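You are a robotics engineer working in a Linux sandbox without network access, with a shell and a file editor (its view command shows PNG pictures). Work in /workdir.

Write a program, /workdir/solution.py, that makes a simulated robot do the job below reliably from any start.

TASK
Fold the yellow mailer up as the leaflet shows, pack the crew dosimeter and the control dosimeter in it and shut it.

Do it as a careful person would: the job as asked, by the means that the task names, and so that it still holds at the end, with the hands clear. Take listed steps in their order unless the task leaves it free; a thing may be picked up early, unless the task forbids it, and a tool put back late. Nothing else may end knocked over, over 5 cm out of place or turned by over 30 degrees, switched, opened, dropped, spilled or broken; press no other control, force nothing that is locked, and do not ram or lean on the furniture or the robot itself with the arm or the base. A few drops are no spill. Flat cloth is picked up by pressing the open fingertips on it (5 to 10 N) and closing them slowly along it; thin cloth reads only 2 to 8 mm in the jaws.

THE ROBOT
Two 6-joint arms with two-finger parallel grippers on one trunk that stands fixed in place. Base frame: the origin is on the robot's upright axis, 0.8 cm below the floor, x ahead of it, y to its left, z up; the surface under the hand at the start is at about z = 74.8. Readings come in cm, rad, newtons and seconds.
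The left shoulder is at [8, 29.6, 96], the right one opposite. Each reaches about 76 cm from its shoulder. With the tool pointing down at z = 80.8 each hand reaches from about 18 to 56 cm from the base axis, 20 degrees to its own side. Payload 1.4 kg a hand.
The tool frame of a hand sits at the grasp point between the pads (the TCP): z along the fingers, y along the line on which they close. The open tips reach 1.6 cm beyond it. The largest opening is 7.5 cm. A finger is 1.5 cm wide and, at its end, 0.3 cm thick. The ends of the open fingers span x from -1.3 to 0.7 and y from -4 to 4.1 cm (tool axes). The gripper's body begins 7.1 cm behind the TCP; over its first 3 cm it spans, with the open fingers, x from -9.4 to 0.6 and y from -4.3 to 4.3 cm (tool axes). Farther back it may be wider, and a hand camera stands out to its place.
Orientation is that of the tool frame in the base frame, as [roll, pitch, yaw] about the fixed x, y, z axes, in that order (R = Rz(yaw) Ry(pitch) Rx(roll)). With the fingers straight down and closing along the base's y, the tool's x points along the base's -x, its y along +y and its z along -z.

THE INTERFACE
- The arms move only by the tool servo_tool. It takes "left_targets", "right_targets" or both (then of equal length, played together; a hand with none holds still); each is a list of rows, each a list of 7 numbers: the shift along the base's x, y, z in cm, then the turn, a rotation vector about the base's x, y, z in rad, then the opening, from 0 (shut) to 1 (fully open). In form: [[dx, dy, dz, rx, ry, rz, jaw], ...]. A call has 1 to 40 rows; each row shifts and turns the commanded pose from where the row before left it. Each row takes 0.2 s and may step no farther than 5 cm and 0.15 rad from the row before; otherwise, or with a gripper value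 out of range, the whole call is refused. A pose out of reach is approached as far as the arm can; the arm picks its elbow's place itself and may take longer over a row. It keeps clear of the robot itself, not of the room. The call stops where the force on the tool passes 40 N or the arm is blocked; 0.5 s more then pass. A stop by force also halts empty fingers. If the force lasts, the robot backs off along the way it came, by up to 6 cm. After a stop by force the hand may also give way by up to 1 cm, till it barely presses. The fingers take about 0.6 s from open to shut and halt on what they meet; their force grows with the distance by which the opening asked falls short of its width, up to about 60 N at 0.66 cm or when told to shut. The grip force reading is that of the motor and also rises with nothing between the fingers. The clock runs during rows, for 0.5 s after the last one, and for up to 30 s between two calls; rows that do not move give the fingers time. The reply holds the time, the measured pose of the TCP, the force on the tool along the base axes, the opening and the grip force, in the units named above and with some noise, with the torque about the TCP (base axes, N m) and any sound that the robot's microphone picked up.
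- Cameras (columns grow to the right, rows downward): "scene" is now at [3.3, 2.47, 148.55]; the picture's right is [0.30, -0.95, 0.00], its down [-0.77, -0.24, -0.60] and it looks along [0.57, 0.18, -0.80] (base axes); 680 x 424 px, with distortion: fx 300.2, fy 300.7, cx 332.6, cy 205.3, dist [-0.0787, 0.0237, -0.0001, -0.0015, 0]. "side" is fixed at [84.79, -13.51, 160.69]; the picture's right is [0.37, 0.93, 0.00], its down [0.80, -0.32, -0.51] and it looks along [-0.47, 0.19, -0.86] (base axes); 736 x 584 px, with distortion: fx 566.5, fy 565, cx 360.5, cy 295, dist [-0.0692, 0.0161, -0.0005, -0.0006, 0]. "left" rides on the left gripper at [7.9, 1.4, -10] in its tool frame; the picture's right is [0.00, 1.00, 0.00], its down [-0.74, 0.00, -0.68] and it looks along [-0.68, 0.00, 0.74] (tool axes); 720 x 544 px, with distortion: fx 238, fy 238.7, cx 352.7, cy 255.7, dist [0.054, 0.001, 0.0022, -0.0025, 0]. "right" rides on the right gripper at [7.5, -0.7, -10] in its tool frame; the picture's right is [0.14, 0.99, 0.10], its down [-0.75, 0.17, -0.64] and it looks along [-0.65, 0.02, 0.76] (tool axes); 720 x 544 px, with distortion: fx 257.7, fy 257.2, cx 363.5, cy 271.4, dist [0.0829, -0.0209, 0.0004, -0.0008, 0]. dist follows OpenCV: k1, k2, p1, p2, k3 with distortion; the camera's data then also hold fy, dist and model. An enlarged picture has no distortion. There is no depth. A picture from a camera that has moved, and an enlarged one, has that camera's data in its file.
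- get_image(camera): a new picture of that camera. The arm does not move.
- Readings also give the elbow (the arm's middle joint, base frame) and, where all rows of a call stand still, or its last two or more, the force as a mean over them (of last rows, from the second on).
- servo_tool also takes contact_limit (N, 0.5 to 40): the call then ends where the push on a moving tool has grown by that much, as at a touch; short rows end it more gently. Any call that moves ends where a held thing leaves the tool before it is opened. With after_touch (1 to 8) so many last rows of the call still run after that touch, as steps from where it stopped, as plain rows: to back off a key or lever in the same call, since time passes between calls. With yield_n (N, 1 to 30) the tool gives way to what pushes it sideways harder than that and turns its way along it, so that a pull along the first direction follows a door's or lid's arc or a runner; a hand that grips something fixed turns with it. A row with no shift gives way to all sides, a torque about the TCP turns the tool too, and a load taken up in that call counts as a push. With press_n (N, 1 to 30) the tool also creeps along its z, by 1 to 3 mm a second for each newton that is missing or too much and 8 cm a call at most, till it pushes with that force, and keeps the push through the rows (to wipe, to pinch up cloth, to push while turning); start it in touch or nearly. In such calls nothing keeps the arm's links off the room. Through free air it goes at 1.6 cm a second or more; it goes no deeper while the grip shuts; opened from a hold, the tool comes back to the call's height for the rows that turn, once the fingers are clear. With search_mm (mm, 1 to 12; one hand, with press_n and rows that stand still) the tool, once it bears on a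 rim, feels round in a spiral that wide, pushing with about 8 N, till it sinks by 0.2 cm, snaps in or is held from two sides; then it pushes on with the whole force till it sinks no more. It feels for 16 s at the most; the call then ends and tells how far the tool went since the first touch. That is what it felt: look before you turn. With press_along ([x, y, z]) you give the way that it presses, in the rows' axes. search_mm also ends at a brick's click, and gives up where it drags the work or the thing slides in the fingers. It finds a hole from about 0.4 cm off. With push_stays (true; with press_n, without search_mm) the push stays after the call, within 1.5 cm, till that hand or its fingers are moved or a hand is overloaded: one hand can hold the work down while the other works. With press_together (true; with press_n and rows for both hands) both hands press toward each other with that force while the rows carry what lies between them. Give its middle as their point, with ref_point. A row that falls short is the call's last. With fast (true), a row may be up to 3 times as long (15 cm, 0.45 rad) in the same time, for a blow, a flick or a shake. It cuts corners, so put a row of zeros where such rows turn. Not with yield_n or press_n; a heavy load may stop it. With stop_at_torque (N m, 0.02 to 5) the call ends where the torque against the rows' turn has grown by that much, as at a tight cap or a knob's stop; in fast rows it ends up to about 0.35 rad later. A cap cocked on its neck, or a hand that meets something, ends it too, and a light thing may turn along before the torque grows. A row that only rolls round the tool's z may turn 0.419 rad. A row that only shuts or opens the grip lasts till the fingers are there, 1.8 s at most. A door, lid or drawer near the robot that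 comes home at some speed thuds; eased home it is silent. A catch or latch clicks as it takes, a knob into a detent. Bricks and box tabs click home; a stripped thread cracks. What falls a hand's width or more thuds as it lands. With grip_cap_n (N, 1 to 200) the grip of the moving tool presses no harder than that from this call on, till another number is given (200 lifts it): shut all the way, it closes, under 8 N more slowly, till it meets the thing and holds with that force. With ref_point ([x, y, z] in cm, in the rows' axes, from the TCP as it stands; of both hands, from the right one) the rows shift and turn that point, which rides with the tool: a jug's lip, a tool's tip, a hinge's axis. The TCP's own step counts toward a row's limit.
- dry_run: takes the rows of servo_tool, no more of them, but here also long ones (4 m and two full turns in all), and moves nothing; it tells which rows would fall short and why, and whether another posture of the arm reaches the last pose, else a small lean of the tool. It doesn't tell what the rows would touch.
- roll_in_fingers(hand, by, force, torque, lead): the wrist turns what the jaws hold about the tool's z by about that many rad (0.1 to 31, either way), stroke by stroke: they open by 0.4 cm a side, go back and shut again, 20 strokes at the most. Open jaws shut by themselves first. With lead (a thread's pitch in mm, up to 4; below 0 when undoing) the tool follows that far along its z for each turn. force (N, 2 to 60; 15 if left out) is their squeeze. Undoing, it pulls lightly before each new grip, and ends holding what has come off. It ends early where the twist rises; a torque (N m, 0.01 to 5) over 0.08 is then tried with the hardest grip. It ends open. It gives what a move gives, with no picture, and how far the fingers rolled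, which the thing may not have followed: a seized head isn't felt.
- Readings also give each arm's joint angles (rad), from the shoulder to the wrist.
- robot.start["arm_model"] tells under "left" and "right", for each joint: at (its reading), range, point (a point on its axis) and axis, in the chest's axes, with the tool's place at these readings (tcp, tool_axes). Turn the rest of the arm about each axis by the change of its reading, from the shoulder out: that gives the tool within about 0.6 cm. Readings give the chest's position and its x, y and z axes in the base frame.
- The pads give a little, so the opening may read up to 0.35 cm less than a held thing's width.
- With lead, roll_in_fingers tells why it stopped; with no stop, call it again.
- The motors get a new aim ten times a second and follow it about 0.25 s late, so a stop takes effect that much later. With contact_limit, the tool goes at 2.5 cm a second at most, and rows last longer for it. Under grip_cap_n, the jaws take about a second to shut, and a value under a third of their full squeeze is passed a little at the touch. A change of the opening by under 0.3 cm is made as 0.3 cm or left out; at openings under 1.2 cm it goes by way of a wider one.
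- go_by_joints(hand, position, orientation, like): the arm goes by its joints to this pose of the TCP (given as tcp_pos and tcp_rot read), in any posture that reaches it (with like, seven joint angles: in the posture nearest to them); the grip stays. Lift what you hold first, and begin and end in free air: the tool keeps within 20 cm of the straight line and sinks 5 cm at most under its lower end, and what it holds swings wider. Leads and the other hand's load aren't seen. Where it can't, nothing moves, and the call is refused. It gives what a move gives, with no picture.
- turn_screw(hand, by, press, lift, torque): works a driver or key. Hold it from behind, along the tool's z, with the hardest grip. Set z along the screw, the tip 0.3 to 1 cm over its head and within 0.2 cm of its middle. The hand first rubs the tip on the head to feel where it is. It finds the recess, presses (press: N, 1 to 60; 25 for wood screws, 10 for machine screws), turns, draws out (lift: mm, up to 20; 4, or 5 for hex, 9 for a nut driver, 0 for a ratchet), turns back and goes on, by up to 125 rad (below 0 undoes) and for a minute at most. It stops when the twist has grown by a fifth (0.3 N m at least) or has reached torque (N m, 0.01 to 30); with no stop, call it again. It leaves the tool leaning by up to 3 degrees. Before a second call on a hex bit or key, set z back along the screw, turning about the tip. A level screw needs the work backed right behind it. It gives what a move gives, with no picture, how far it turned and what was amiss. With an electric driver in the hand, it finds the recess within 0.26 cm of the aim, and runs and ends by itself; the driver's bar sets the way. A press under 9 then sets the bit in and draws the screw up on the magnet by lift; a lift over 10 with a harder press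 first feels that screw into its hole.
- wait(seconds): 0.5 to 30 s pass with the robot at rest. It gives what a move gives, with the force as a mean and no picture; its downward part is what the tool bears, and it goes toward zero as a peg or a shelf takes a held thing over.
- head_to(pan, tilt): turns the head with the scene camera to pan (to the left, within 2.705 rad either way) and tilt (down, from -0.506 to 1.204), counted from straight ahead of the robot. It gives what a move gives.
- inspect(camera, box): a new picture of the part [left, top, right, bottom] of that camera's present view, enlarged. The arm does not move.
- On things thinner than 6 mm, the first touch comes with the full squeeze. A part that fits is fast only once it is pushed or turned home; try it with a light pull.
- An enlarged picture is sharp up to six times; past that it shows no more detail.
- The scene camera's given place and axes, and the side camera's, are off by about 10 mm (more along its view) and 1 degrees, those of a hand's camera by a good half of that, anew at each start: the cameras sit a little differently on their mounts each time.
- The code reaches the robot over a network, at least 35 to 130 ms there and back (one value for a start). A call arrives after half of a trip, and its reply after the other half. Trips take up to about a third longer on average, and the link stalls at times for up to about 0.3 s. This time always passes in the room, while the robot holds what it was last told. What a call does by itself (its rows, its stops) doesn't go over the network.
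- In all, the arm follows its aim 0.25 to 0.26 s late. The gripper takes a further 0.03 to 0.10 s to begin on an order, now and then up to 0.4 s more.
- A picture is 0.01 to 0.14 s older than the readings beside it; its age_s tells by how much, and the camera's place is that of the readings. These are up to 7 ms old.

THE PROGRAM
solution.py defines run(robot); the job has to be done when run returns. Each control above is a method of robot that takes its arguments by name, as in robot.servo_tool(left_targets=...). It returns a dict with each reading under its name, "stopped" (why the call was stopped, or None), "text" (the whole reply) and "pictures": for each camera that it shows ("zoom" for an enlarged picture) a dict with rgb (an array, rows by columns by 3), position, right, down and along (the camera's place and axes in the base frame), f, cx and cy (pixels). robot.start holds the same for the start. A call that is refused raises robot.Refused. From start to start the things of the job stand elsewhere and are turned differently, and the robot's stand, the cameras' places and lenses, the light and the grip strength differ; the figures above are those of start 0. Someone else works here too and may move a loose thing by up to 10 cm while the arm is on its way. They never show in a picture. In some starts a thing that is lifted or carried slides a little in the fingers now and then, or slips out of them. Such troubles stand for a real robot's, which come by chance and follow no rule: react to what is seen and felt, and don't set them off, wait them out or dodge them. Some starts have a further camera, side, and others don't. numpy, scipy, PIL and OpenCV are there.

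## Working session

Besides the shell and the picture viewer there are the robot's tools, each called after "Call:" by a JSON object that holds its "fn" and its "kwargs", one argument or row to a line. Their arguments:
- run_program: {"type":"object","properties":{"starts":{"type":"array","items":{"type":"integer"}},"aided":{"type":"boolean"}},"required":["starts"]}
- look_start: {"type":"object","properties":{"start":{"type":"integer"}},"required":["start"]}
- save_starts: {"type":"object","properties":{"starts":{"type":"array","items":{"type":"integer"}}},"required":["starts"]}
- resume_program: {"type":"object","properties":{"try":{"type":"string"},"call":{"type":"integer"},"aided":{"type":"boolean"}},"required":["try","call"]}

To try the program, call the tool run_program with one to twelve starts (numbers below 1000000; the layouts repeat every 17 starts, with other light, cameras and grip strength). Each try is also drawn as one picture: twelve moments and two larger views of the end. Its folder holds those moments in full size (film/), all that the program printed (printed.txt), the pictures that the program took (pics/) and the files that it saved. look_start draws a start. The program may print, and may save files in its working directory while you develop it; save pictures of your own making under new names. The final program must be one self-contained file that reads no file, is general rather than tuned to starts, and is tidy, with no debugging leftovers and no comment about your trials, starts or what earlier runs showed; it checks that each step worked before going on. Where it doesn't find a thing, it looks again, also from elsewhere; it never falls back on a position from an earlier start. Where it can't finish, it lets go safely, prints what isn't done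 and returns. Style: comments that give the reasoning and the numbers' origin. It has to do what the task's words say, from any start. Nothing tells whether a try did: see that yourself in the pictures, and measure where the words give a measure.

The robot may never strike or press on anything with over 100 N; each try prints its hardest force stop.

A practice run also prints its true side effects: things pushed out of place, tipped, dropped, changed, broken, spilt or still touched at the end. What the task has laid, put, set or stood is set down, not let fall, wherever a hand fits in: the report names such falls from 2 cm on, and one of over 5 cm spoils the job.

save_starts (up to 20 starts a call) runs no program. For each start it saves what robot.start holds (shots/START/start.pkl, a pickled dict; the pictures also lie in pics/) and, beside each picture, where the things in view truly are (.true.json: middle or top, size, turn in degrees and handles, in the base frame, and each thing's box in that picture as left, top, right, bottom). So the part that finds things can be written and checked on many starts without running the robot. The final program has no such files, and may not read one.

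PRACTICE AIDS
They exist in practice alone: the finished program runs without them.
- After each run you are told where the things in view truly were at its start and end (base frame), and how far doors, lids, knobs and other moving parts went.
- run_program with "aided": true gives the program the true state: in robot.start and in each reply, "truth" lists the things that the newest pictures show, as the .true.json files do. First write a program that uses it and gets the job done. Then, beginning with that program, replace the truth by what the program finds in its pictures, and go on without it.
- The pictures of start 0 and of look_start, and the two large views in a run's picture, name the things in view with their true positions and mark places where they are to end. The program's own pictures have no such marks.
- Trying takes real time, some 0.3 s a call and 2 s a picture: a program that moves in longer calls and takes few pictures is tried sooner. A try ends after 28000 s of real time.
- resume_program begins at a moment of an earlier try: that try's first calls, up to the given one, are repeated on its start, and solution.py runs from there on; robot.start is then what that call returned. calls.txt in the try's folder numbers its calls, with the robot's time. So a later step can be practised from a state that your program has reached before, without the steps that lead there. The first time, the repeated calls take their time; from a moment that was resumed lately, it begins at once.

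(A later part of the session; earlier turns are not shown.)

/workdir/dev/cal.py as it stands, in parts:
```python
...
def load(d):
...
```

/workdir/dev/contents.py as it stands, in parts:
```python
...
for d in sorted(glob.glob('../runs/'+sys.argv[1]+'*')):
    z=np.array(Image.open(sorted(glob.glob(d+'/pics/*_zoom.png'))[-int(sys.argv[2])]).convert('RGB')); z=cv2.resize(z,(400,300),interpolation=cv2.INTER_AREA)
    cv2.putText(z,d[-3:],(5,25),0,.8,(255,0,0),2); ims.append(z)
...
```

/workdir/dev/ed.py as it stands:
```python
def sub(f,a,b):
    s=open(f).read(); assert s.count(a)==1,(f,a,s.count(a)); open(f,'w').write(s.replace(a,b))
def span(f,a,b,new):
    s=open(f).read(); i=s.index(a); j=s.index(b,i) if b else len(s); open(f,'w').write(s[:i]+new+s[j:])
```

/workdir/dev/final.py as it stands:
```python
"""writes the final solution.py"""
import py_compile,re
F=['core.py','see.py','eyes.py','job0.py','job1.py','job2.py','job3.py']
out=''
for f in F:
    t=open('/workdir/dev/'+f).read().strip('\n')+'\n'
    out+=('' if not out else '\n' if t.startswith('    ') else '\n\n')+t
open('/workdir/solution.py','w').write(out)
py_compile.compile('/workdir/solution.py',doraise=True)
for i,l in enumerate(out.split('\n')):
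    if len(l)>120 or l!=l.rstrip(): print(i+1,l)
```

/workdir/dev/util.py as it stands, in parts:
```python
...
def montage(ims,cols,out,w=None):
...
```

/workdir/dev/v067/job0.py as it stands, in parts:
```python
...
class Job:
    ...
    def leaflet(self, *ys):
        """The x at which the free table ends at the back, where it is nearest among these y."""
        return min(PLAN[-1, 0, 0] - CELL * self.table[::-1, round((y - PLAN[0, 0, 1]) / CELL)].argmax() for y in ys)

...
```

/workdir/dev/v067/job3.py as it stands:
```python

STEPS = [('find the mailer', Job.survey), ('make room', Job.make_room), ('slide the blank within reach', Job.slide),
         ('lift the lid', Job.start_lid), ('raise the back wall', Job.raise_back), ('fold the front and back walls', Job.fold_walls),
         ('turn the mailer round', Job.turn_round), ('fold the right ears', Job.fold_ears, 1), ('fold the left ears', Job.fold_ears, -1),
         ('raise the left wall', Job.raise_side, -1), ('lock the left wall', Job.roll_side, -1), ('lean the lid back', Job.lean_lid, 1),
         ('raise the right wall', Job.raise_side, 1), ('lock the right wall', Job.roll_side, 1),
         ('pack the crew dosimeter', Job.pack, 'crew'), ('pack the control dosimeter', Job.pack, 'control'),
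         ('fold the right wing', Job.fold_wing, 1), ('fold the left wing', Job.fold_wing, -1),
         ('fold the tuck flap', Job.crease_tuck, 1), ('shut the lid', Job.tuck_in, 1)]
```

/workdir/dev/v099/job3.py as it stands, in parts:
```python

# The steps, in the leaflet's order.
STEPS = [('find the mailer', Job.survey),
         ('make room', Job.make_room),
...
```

View /tmp/a.png

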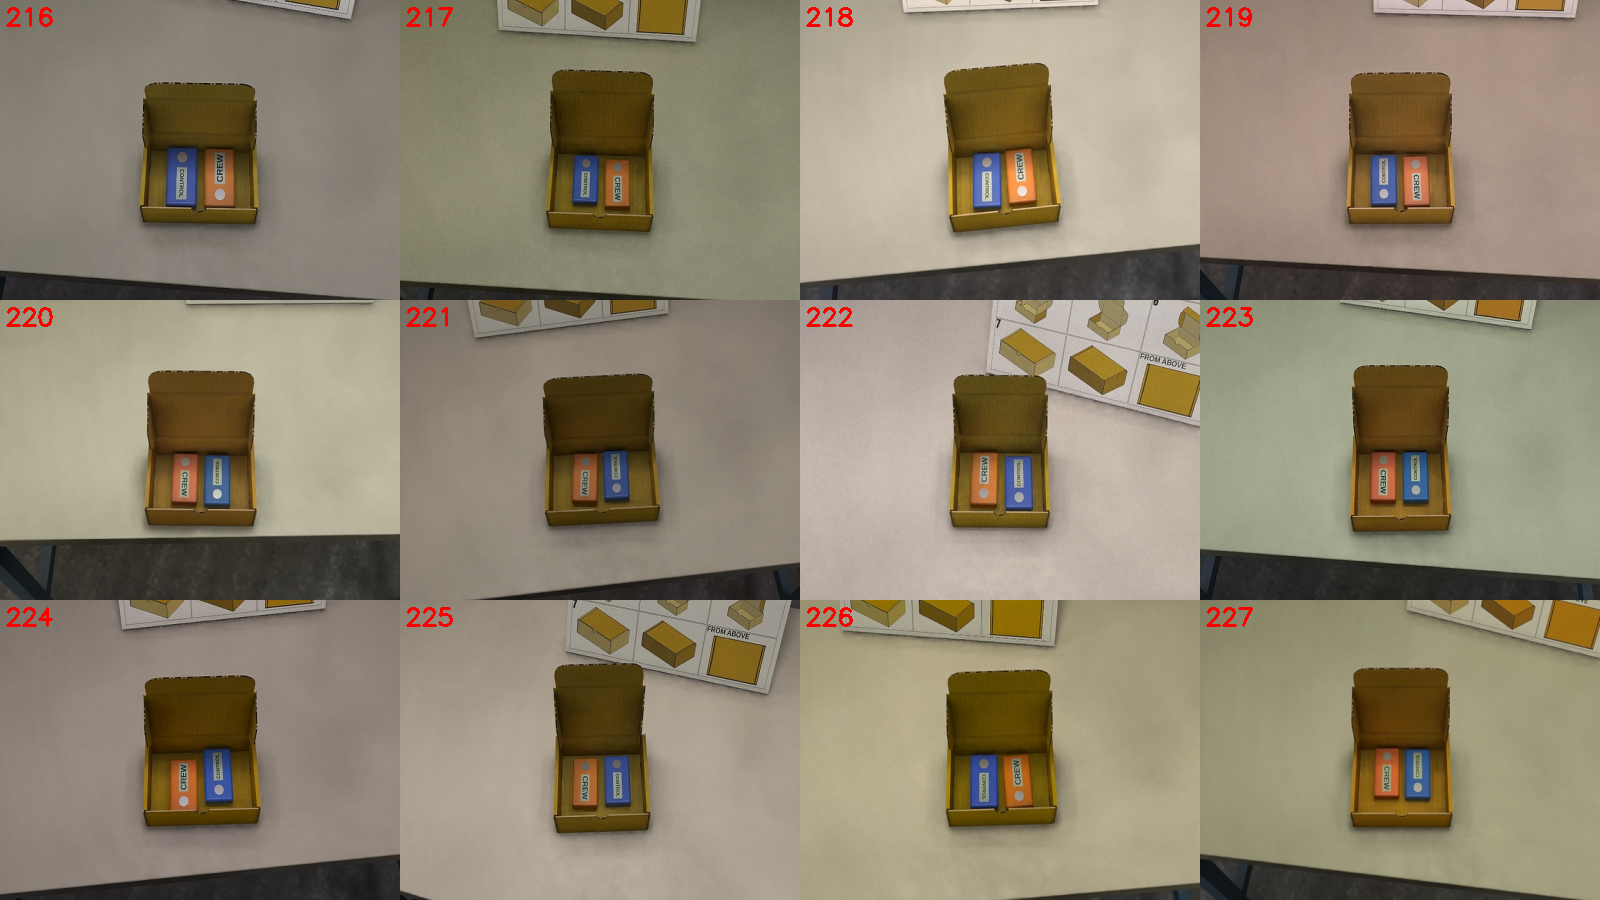

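```bash
cd /workdir/dev; ls ../shots | head -50 | tr '\n' ' '; ls ../shots/0 ../shots/0/pics; ls ../runs/099_start216/pics | head -5; python3 - <<'E'
import json,glob
for f in sorted(glob.glob('../shots/0/pics/*scene*.true.json')):
    d=json.load(open(f)); 
    for t in (d if isinstance(d,list) else d.get('things',d)):
        if 'leaf' in str(t): print(t)
E
```

```text
0 1 10 100 101 102 103 104 105 106 107 108 109 11 110 111 112 113 114 115 116 117 118 119 12 120 121 122 123 124 125 126 127 128 129 13 130 131 132 133 134 135 136 137 14 15 16 2 3 4 ../shots/0:
pics
start.pkl

../shots/0/pics:
000_left.json
000_left.png
000_left.true.json
000_right.json
000_right.png
000_right.true.json
000_scene.json
000_scene.png
000_scene.true.json
000_side.json
000_side.png
000_side.true.json
000_left.json
000_left.png
000_right.json
000_right.png
000_scene.json
```

```bash
cd /workdir/dev; ls /tmp/*.png /workdir/*.png /workdir/dev/old 2>/dev/null | head -40; cat util.py; ls ../runs/099_start216/pics | head -24 | tr '\n' ' '
```

```text
/tmp/a.png
/tmp/b.png
/tmp/scene.png
/tmp/side.png

/workdir/dev/old:
aid.py
an.py
base.py
col.py
e1.py
e10.py
e11.py
e12.py
e13.py
e2.py
e3.py
e4.py
e5.py
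e6.py
e7.py
e8.py
e9.py
feas.py
mk.py
mk.sh
p1.py
p1_old.py
p2.py
rect.py
steps.py
tips.py
import numpy as np, json, glob, cv2, pickle, sys, os
from PIL import Image
def loadpic(f):
    d=json.load(open(f.replace('.png','.json')))
    for k in ('position','right','down','along','dist'):
        if k in d: d[k]=np.array(d[k],float)
    d['rgb']=np.array(Image.open(f).convert('RGB')); return d
def proj(c,P):
    d=np.atleast_2d(P)-c['position']; z=d@c['along']; x=d@c['right']/z; y=d@c['down']/z
    k1,k2,p1,p2,k3=c.get('dist',np.zeros(5)); r2=x*x+y*y; g=1+k1*r2+k2*r2**2+k3*r2**3
    return np.c_[c['cx']+c['f']*(x*g+2*p1*x*y+p2*(r2+2*x*x)),c['cy']+c.get('fy',c['f'])*(y*g+p1*(r2+2*y*y)+2*p2*x*y)]
def montage(ims,cols,out,w=None):
    w=w or max(i.shape[1] for i in ims)
    ims=[cv2.resize(i,(w,int(i.shape[0]*w/i.shape[1])),interpolation=cv2.INTER_AREA) for i in ims]
    rows=[]
    for a in range(0,len(ims),cols):
        h=max(i.shape[0] for i in ims[a:a+cols]); R=np.zeros((h,w*cols,3),np.uint8)
        for k,i in enumerate(ims[a:a+cols]): R[:i.shape[0],k*w:k*w+w]=i
        rows.append(R)
    Image.fromarray(np.vstack(rows)).save(out)
000_left.json 000_left.png 000_right.json 000_right.png 000_scene.json 000_scene.png 000_side.json 000_side.png 004_scene.json 004_scene.png 005_zoom.json 005_zoom.png 006_zoom.json 006_zoom.png 008_left.json 008_left.png 011_left.json 011_left.png 013_left.json 013_left.png 016_left.json 016_left.png 018_left.json 018_left.png 
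```

```bash
cd /workdir/dev; cat > leaf.py <<'E'
from util import *
ims=[]
fs=sorted(glob.glob('../runs/099*/pics/000_scene.png'))+[f'../shots/{i}/pics/000_scene.png' for i in (7,8,9,10,11,100,101,102)]
for f in fs:
    im=np.array(Image.open(f).convert('RGB')); g=im.astype('f4')
    y=(np.minimum(g[...,0],g[...,1])-g[...,2])/(np.minimum(g[...,0],g[...,1])+15)
    e=np.hypot(*np.gradient(cv2.GaussianBlur(y,(0,0),.8)))*(g.max(2)>110)
    s=cv2.blur((e>.03).astype('f4'),(90,70)); s[200:]=0
    r,c=np.unravel_index(s.argmax(),s.shape)
    p=cv2.copyMakeBorder(im,100,100,120,120,0)[r+100-68:r+100+68,c+120-90:c+120+90]
    p=cv2.resize(p,(400,302),interpolation=cv2.INTER_CUBIC); cv2.putText(p,f.split('/')[2][-3:],(5,25),0,.8,(255,0,0),2); ims.append(p)
montage(ims,5,'/tmp/a.png',400)
E
python3 leaf.py
```

```text
(no output)
```

View /tmp/a.png

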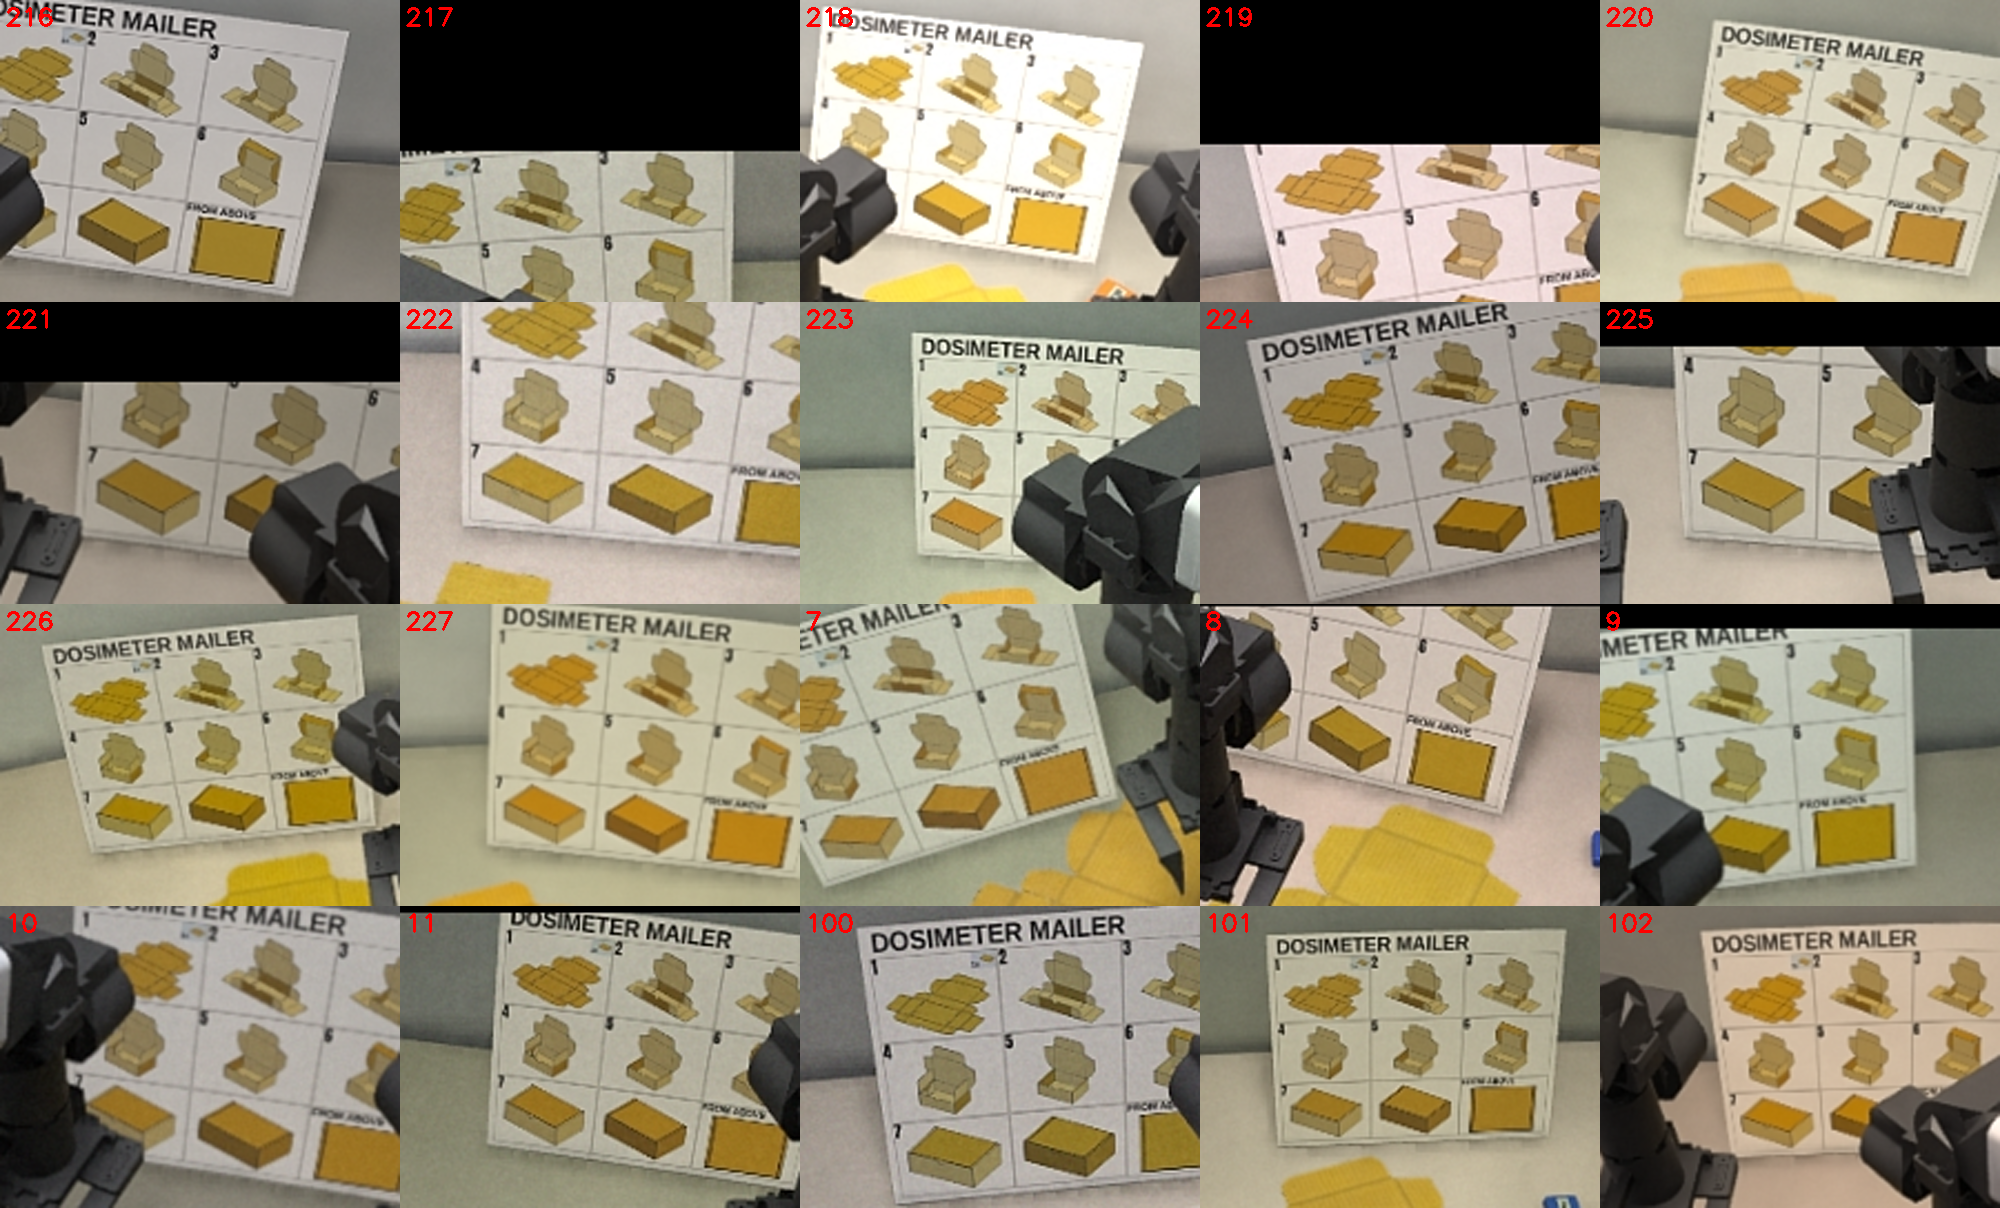

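```bash
cd /workdir/dev; for v in v067 v068 v075 v081 v085 v087; do echo $v; grep -h -o "Job.raise_side, [A-Z]*\|Job.roll_side, [A-Z]*" $v/*.py | tr '\n' ';'; echo; done; cp ../solution.py /tmp/sol_now.py; python3 final.py; cmp ../solution.py /tmp/sol_now.py && echo same
```

```text
v067
Job.raise_side, ;Job.roll_side, ;Job.raise_side, ;Job.roll_side, ;
v068
Job.raise_side, LEFT;Job.roll_side, LEFT;Job.raise_side, RIGHT;Job.roll_side, RIGHT;
v075
Job.raise_side, LEFT;Job.roll_side, LEFT;Job.raise_side, RIGHT;Job.roll_side, RIGHT;
v081
Job.raise_side, LEFT;Job.roll_side, LEFT;Job.raise_side, RIGHT;Job.roll_side, RIGHT;
v085
Job.raise_side, LEFT;Job.roll_side, LEFT;Job.raise_side, RIGHT;Job.roll_side, RIGHT;
v087
Job.raise_side, LEFT;Job.roll_side, LEFT;Job.raise_side, RIGHT;Job.roll_side, RIGHT;Job.raise_side, LEFT;Job.roll_side, LEFT;Job.raise_side, RIGHT;Job.roll_side, RIGHT;
same
```

```bash
cd /workdir/dev
cat > series.py <<'E'
from util import *
d=glob.glob('../runs/'+sys.argv[1])[0]; ims=[]
for f in sorted(glob.glob(d+'/pics/*_zoom.png'))[int(sys.argv[2]):int(sys.argv[3]) or None]:
    z=np.array(Image.open(f).convert('RGB')); z=cv2.resize(z,(400,300),interpolation=cv2.INTER_AREA)
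    cv2.putText(z,os.path.basename(f)[:3],(5,25),0,.8,(255,0,0),2); ims.append(z)
montage(ims,4,'/tmp/a.png',400)
E
python3 series.py 099_start224 -24 -8
```

```text
(no output)
```

View /tmp/a.png

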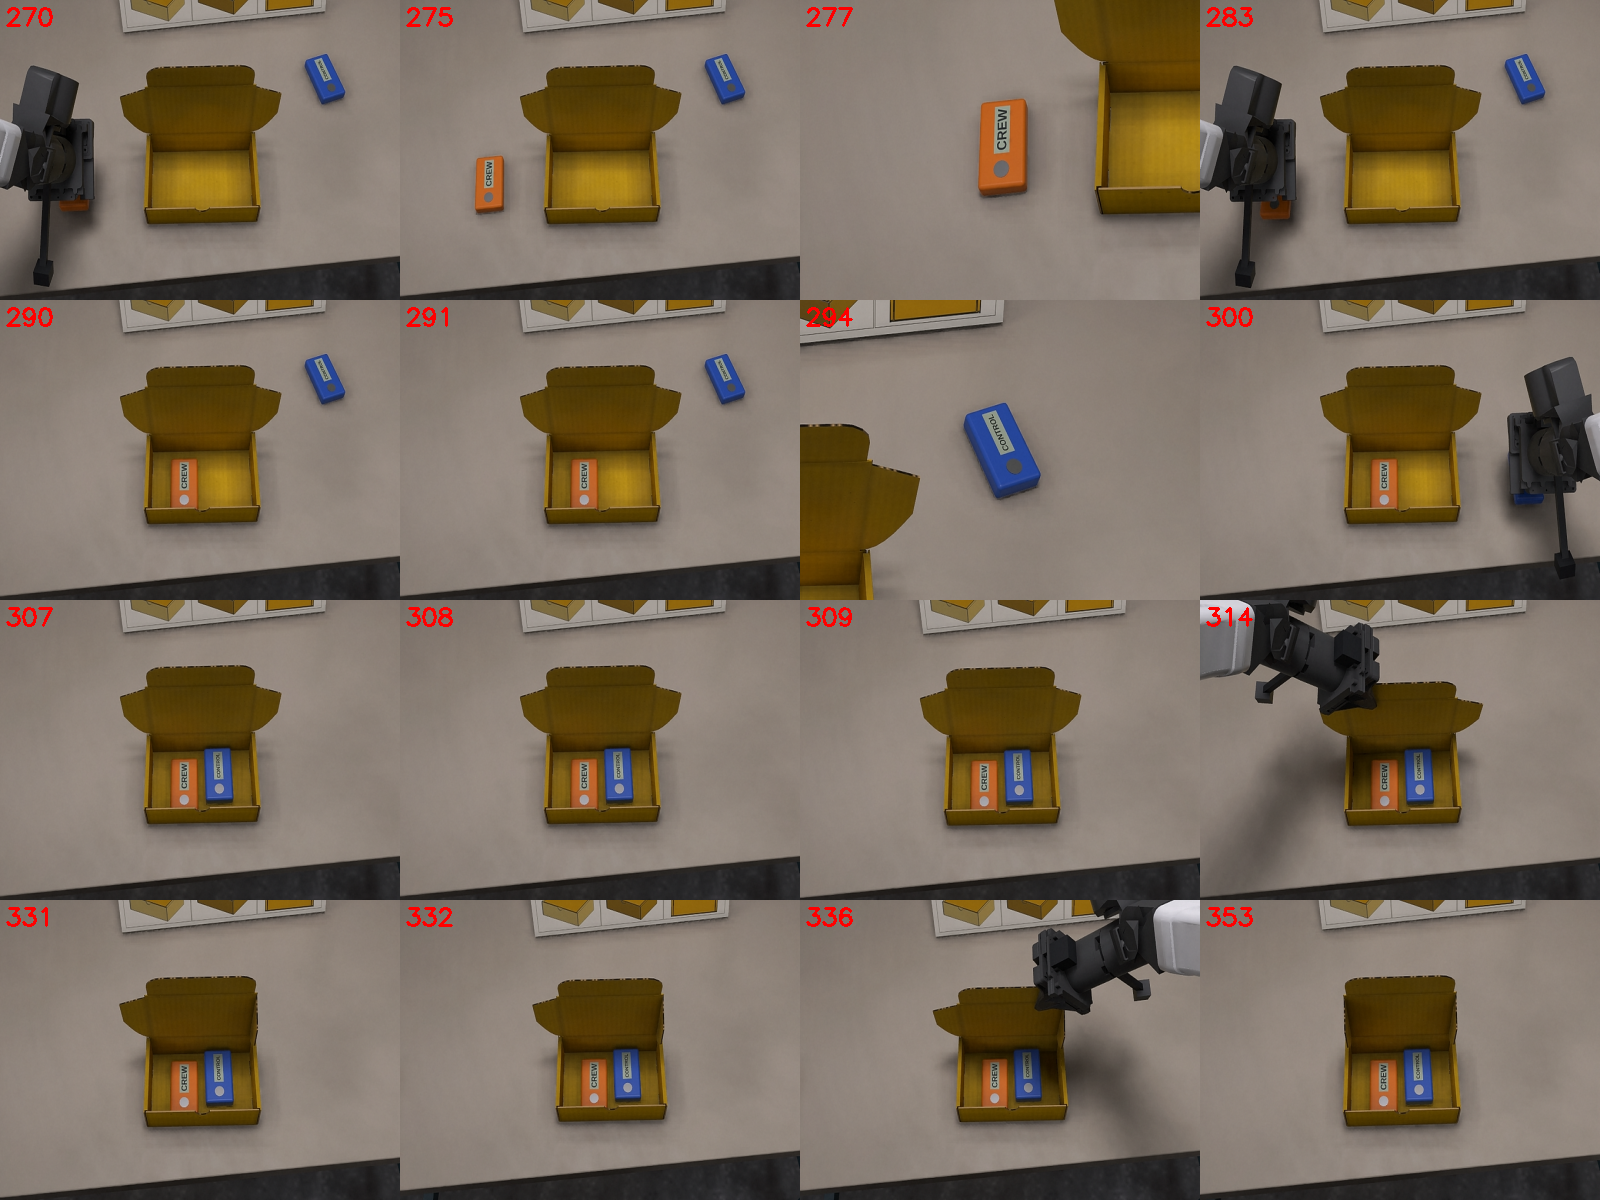

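```bash
cd /workdir/runs; ls 099_start224; wc -l 099_start224/calls.txt; sed -n 228,262p 099_start224/calls.txt | cut -c1-220; grep -c "" 099*/printed.txt
```

```text
calls.txt
film
film.png
pics
printed.txt
solution.py
356 099_start224/calls.txt
228 483.6 s servo_tool
229 483.6 s get_image
230 485.5 s servo_tool
231 489.6 s servo_tool
232 493.0 s servo_tool
233 493.1 s inspect
234 495.2 s servo_tool
235 497.2 s servo_tool
236 500.2 s servo_tool
237 503.6 s servo_tool
238 503.7 s inspect
239 504.0 s get_image
240 504.1 s inspect
241 507.6 s servo_tool
242 507.7 s get_image
243 509.5 s servo_tool
244 513.7 s servo_tool
245 515.1 s servo_tool
246 515.2 s inspect
247 518.8 s servo_tool
248 521.0 s servo_tool
249 522.6 s servo_tool
250 523.6 s servo_tool
251 526.7 s servo_tool
252 530.2 s servo_tool
253 530.3 s inspect
254 530.6 s inspect
255 530.8 s get_image
256 531.0 s inspect
257 534.0 s servo_tool
258 534.1 s get_image
259 536.0 s servo_tool
260 540.2 s servo_tool
261 543.2 s servo_tool
262 543.3 s inspect
099_start216/printed.txt:1
099_start217/printed.txt:1
099_start218/printed.txt:1
099_start219/printed.txt:1
099_start220/printed.txt:1
099_start221/printed.txt:1
099_start222/printed.txt:1
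099_start223/printed.txt:1
099_start224/printed.txt:1
099_start225/printed.txt:1
099_start226/printed.txt:1
099_start227/printed.txt:1
```

```bash
cd /workdir/dev; cat > carries.py <<'E'
from util import *
for d in sorted(glob.glob('../runs/'+sys.argv[1]+'*')):
    c=[l.split() for l in open(d+'/calls.txt')]
    s=''.join(dict(servo_tool='.',inspect='i',get_image='G',wait='w',go_by_joints='j',head_to='h')[l[3]] for l in c)
    hand=[os.path.basename(f)[:-4] for f in sorted(glob.glob(d+'/pics/*t.png')) if int(os.path.basename(f)[:3])>56]
    k=[i for i,ch in enumerate(s) if ch=='G' and float(c[i][1])>380][0]
    print(d[-3:],len(hand)-4,s[k:k+95])
E
python3 carries.py 099
```

```text
216 2 GiGiiGi.G...i......iiGi.G...i......iii...i...........w..jii...i...........w..jii...i.....i.j.iG
217 2 GiGiiGi.G...i......iiGi....jiGi.G...i......iii...i...........w..jii...i...........w..jii...i...
218 2 GiGiiGi...jiGi.G...i......iiGi.G...i......iii...i...........w..jii...i...........w..jii...i....
219 2 GiGiiGi.G...i......iiGi.G...i......iii...i...........w..jii...i...........w..jii...i.....i.j.iG
220 2 GiGiiGi.G...i......iiGi.G...i......iii...i...........w..jii...i...........w..jii...i.....i.j.iG
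221 2 GiGiiGi......jiGi.G...i......iiGi.G...i......iii...i...........w..jii...i...........w..jii...i.
222 2 GiG.GiiGi.G...i......iiGi.G...i......iii...i...........w..jii...i...........w..jii...i.....i.j.
223 2 GiGiiGi.G...i......iiGi.....jiGi.G...i......iii...i...........w..jii...i...........w..jii...i..
224 3 GiGiiGi.G...i....iGi.G...i......iiGi.G...i......iii...i...........w..jii...i...........w..jii..
225 2 GiGiiGi.G...i......iiGi....jiGi.G...i......iii...i...........w..jii...i...........w..jii...i...
226 2 GiGiiGi.G...i......iiGi.G...i......iii...i...........w..jii...i...........w..jii...i.....i.j.iG
227 2 GiGiiGi.G...i......iiGi.G...i......iii...i...........w..jii...i...........w..jii...i.....i.j.iG
```

```bash
cd /workdir/dev; cat > e.py <<'E'
from ed import *
sub('job3.py',"# The steps, in the leaflet's order.\n","# The steps follow the leaflet. A side wall springs back till it is locked, so each is finished before the next.\n")
E
python3 e.py; python3 final.py; grep -n -i "start[0-9 ]*[0-9]\|trial\|debug\|truth\|open(" ../solution.py; wc -l ../solution.py; python3 -m pyflakes ../solution.py 2>&1 | head
```

```text
1637 ../solution.py
python3.13: No module named pyflakes
```

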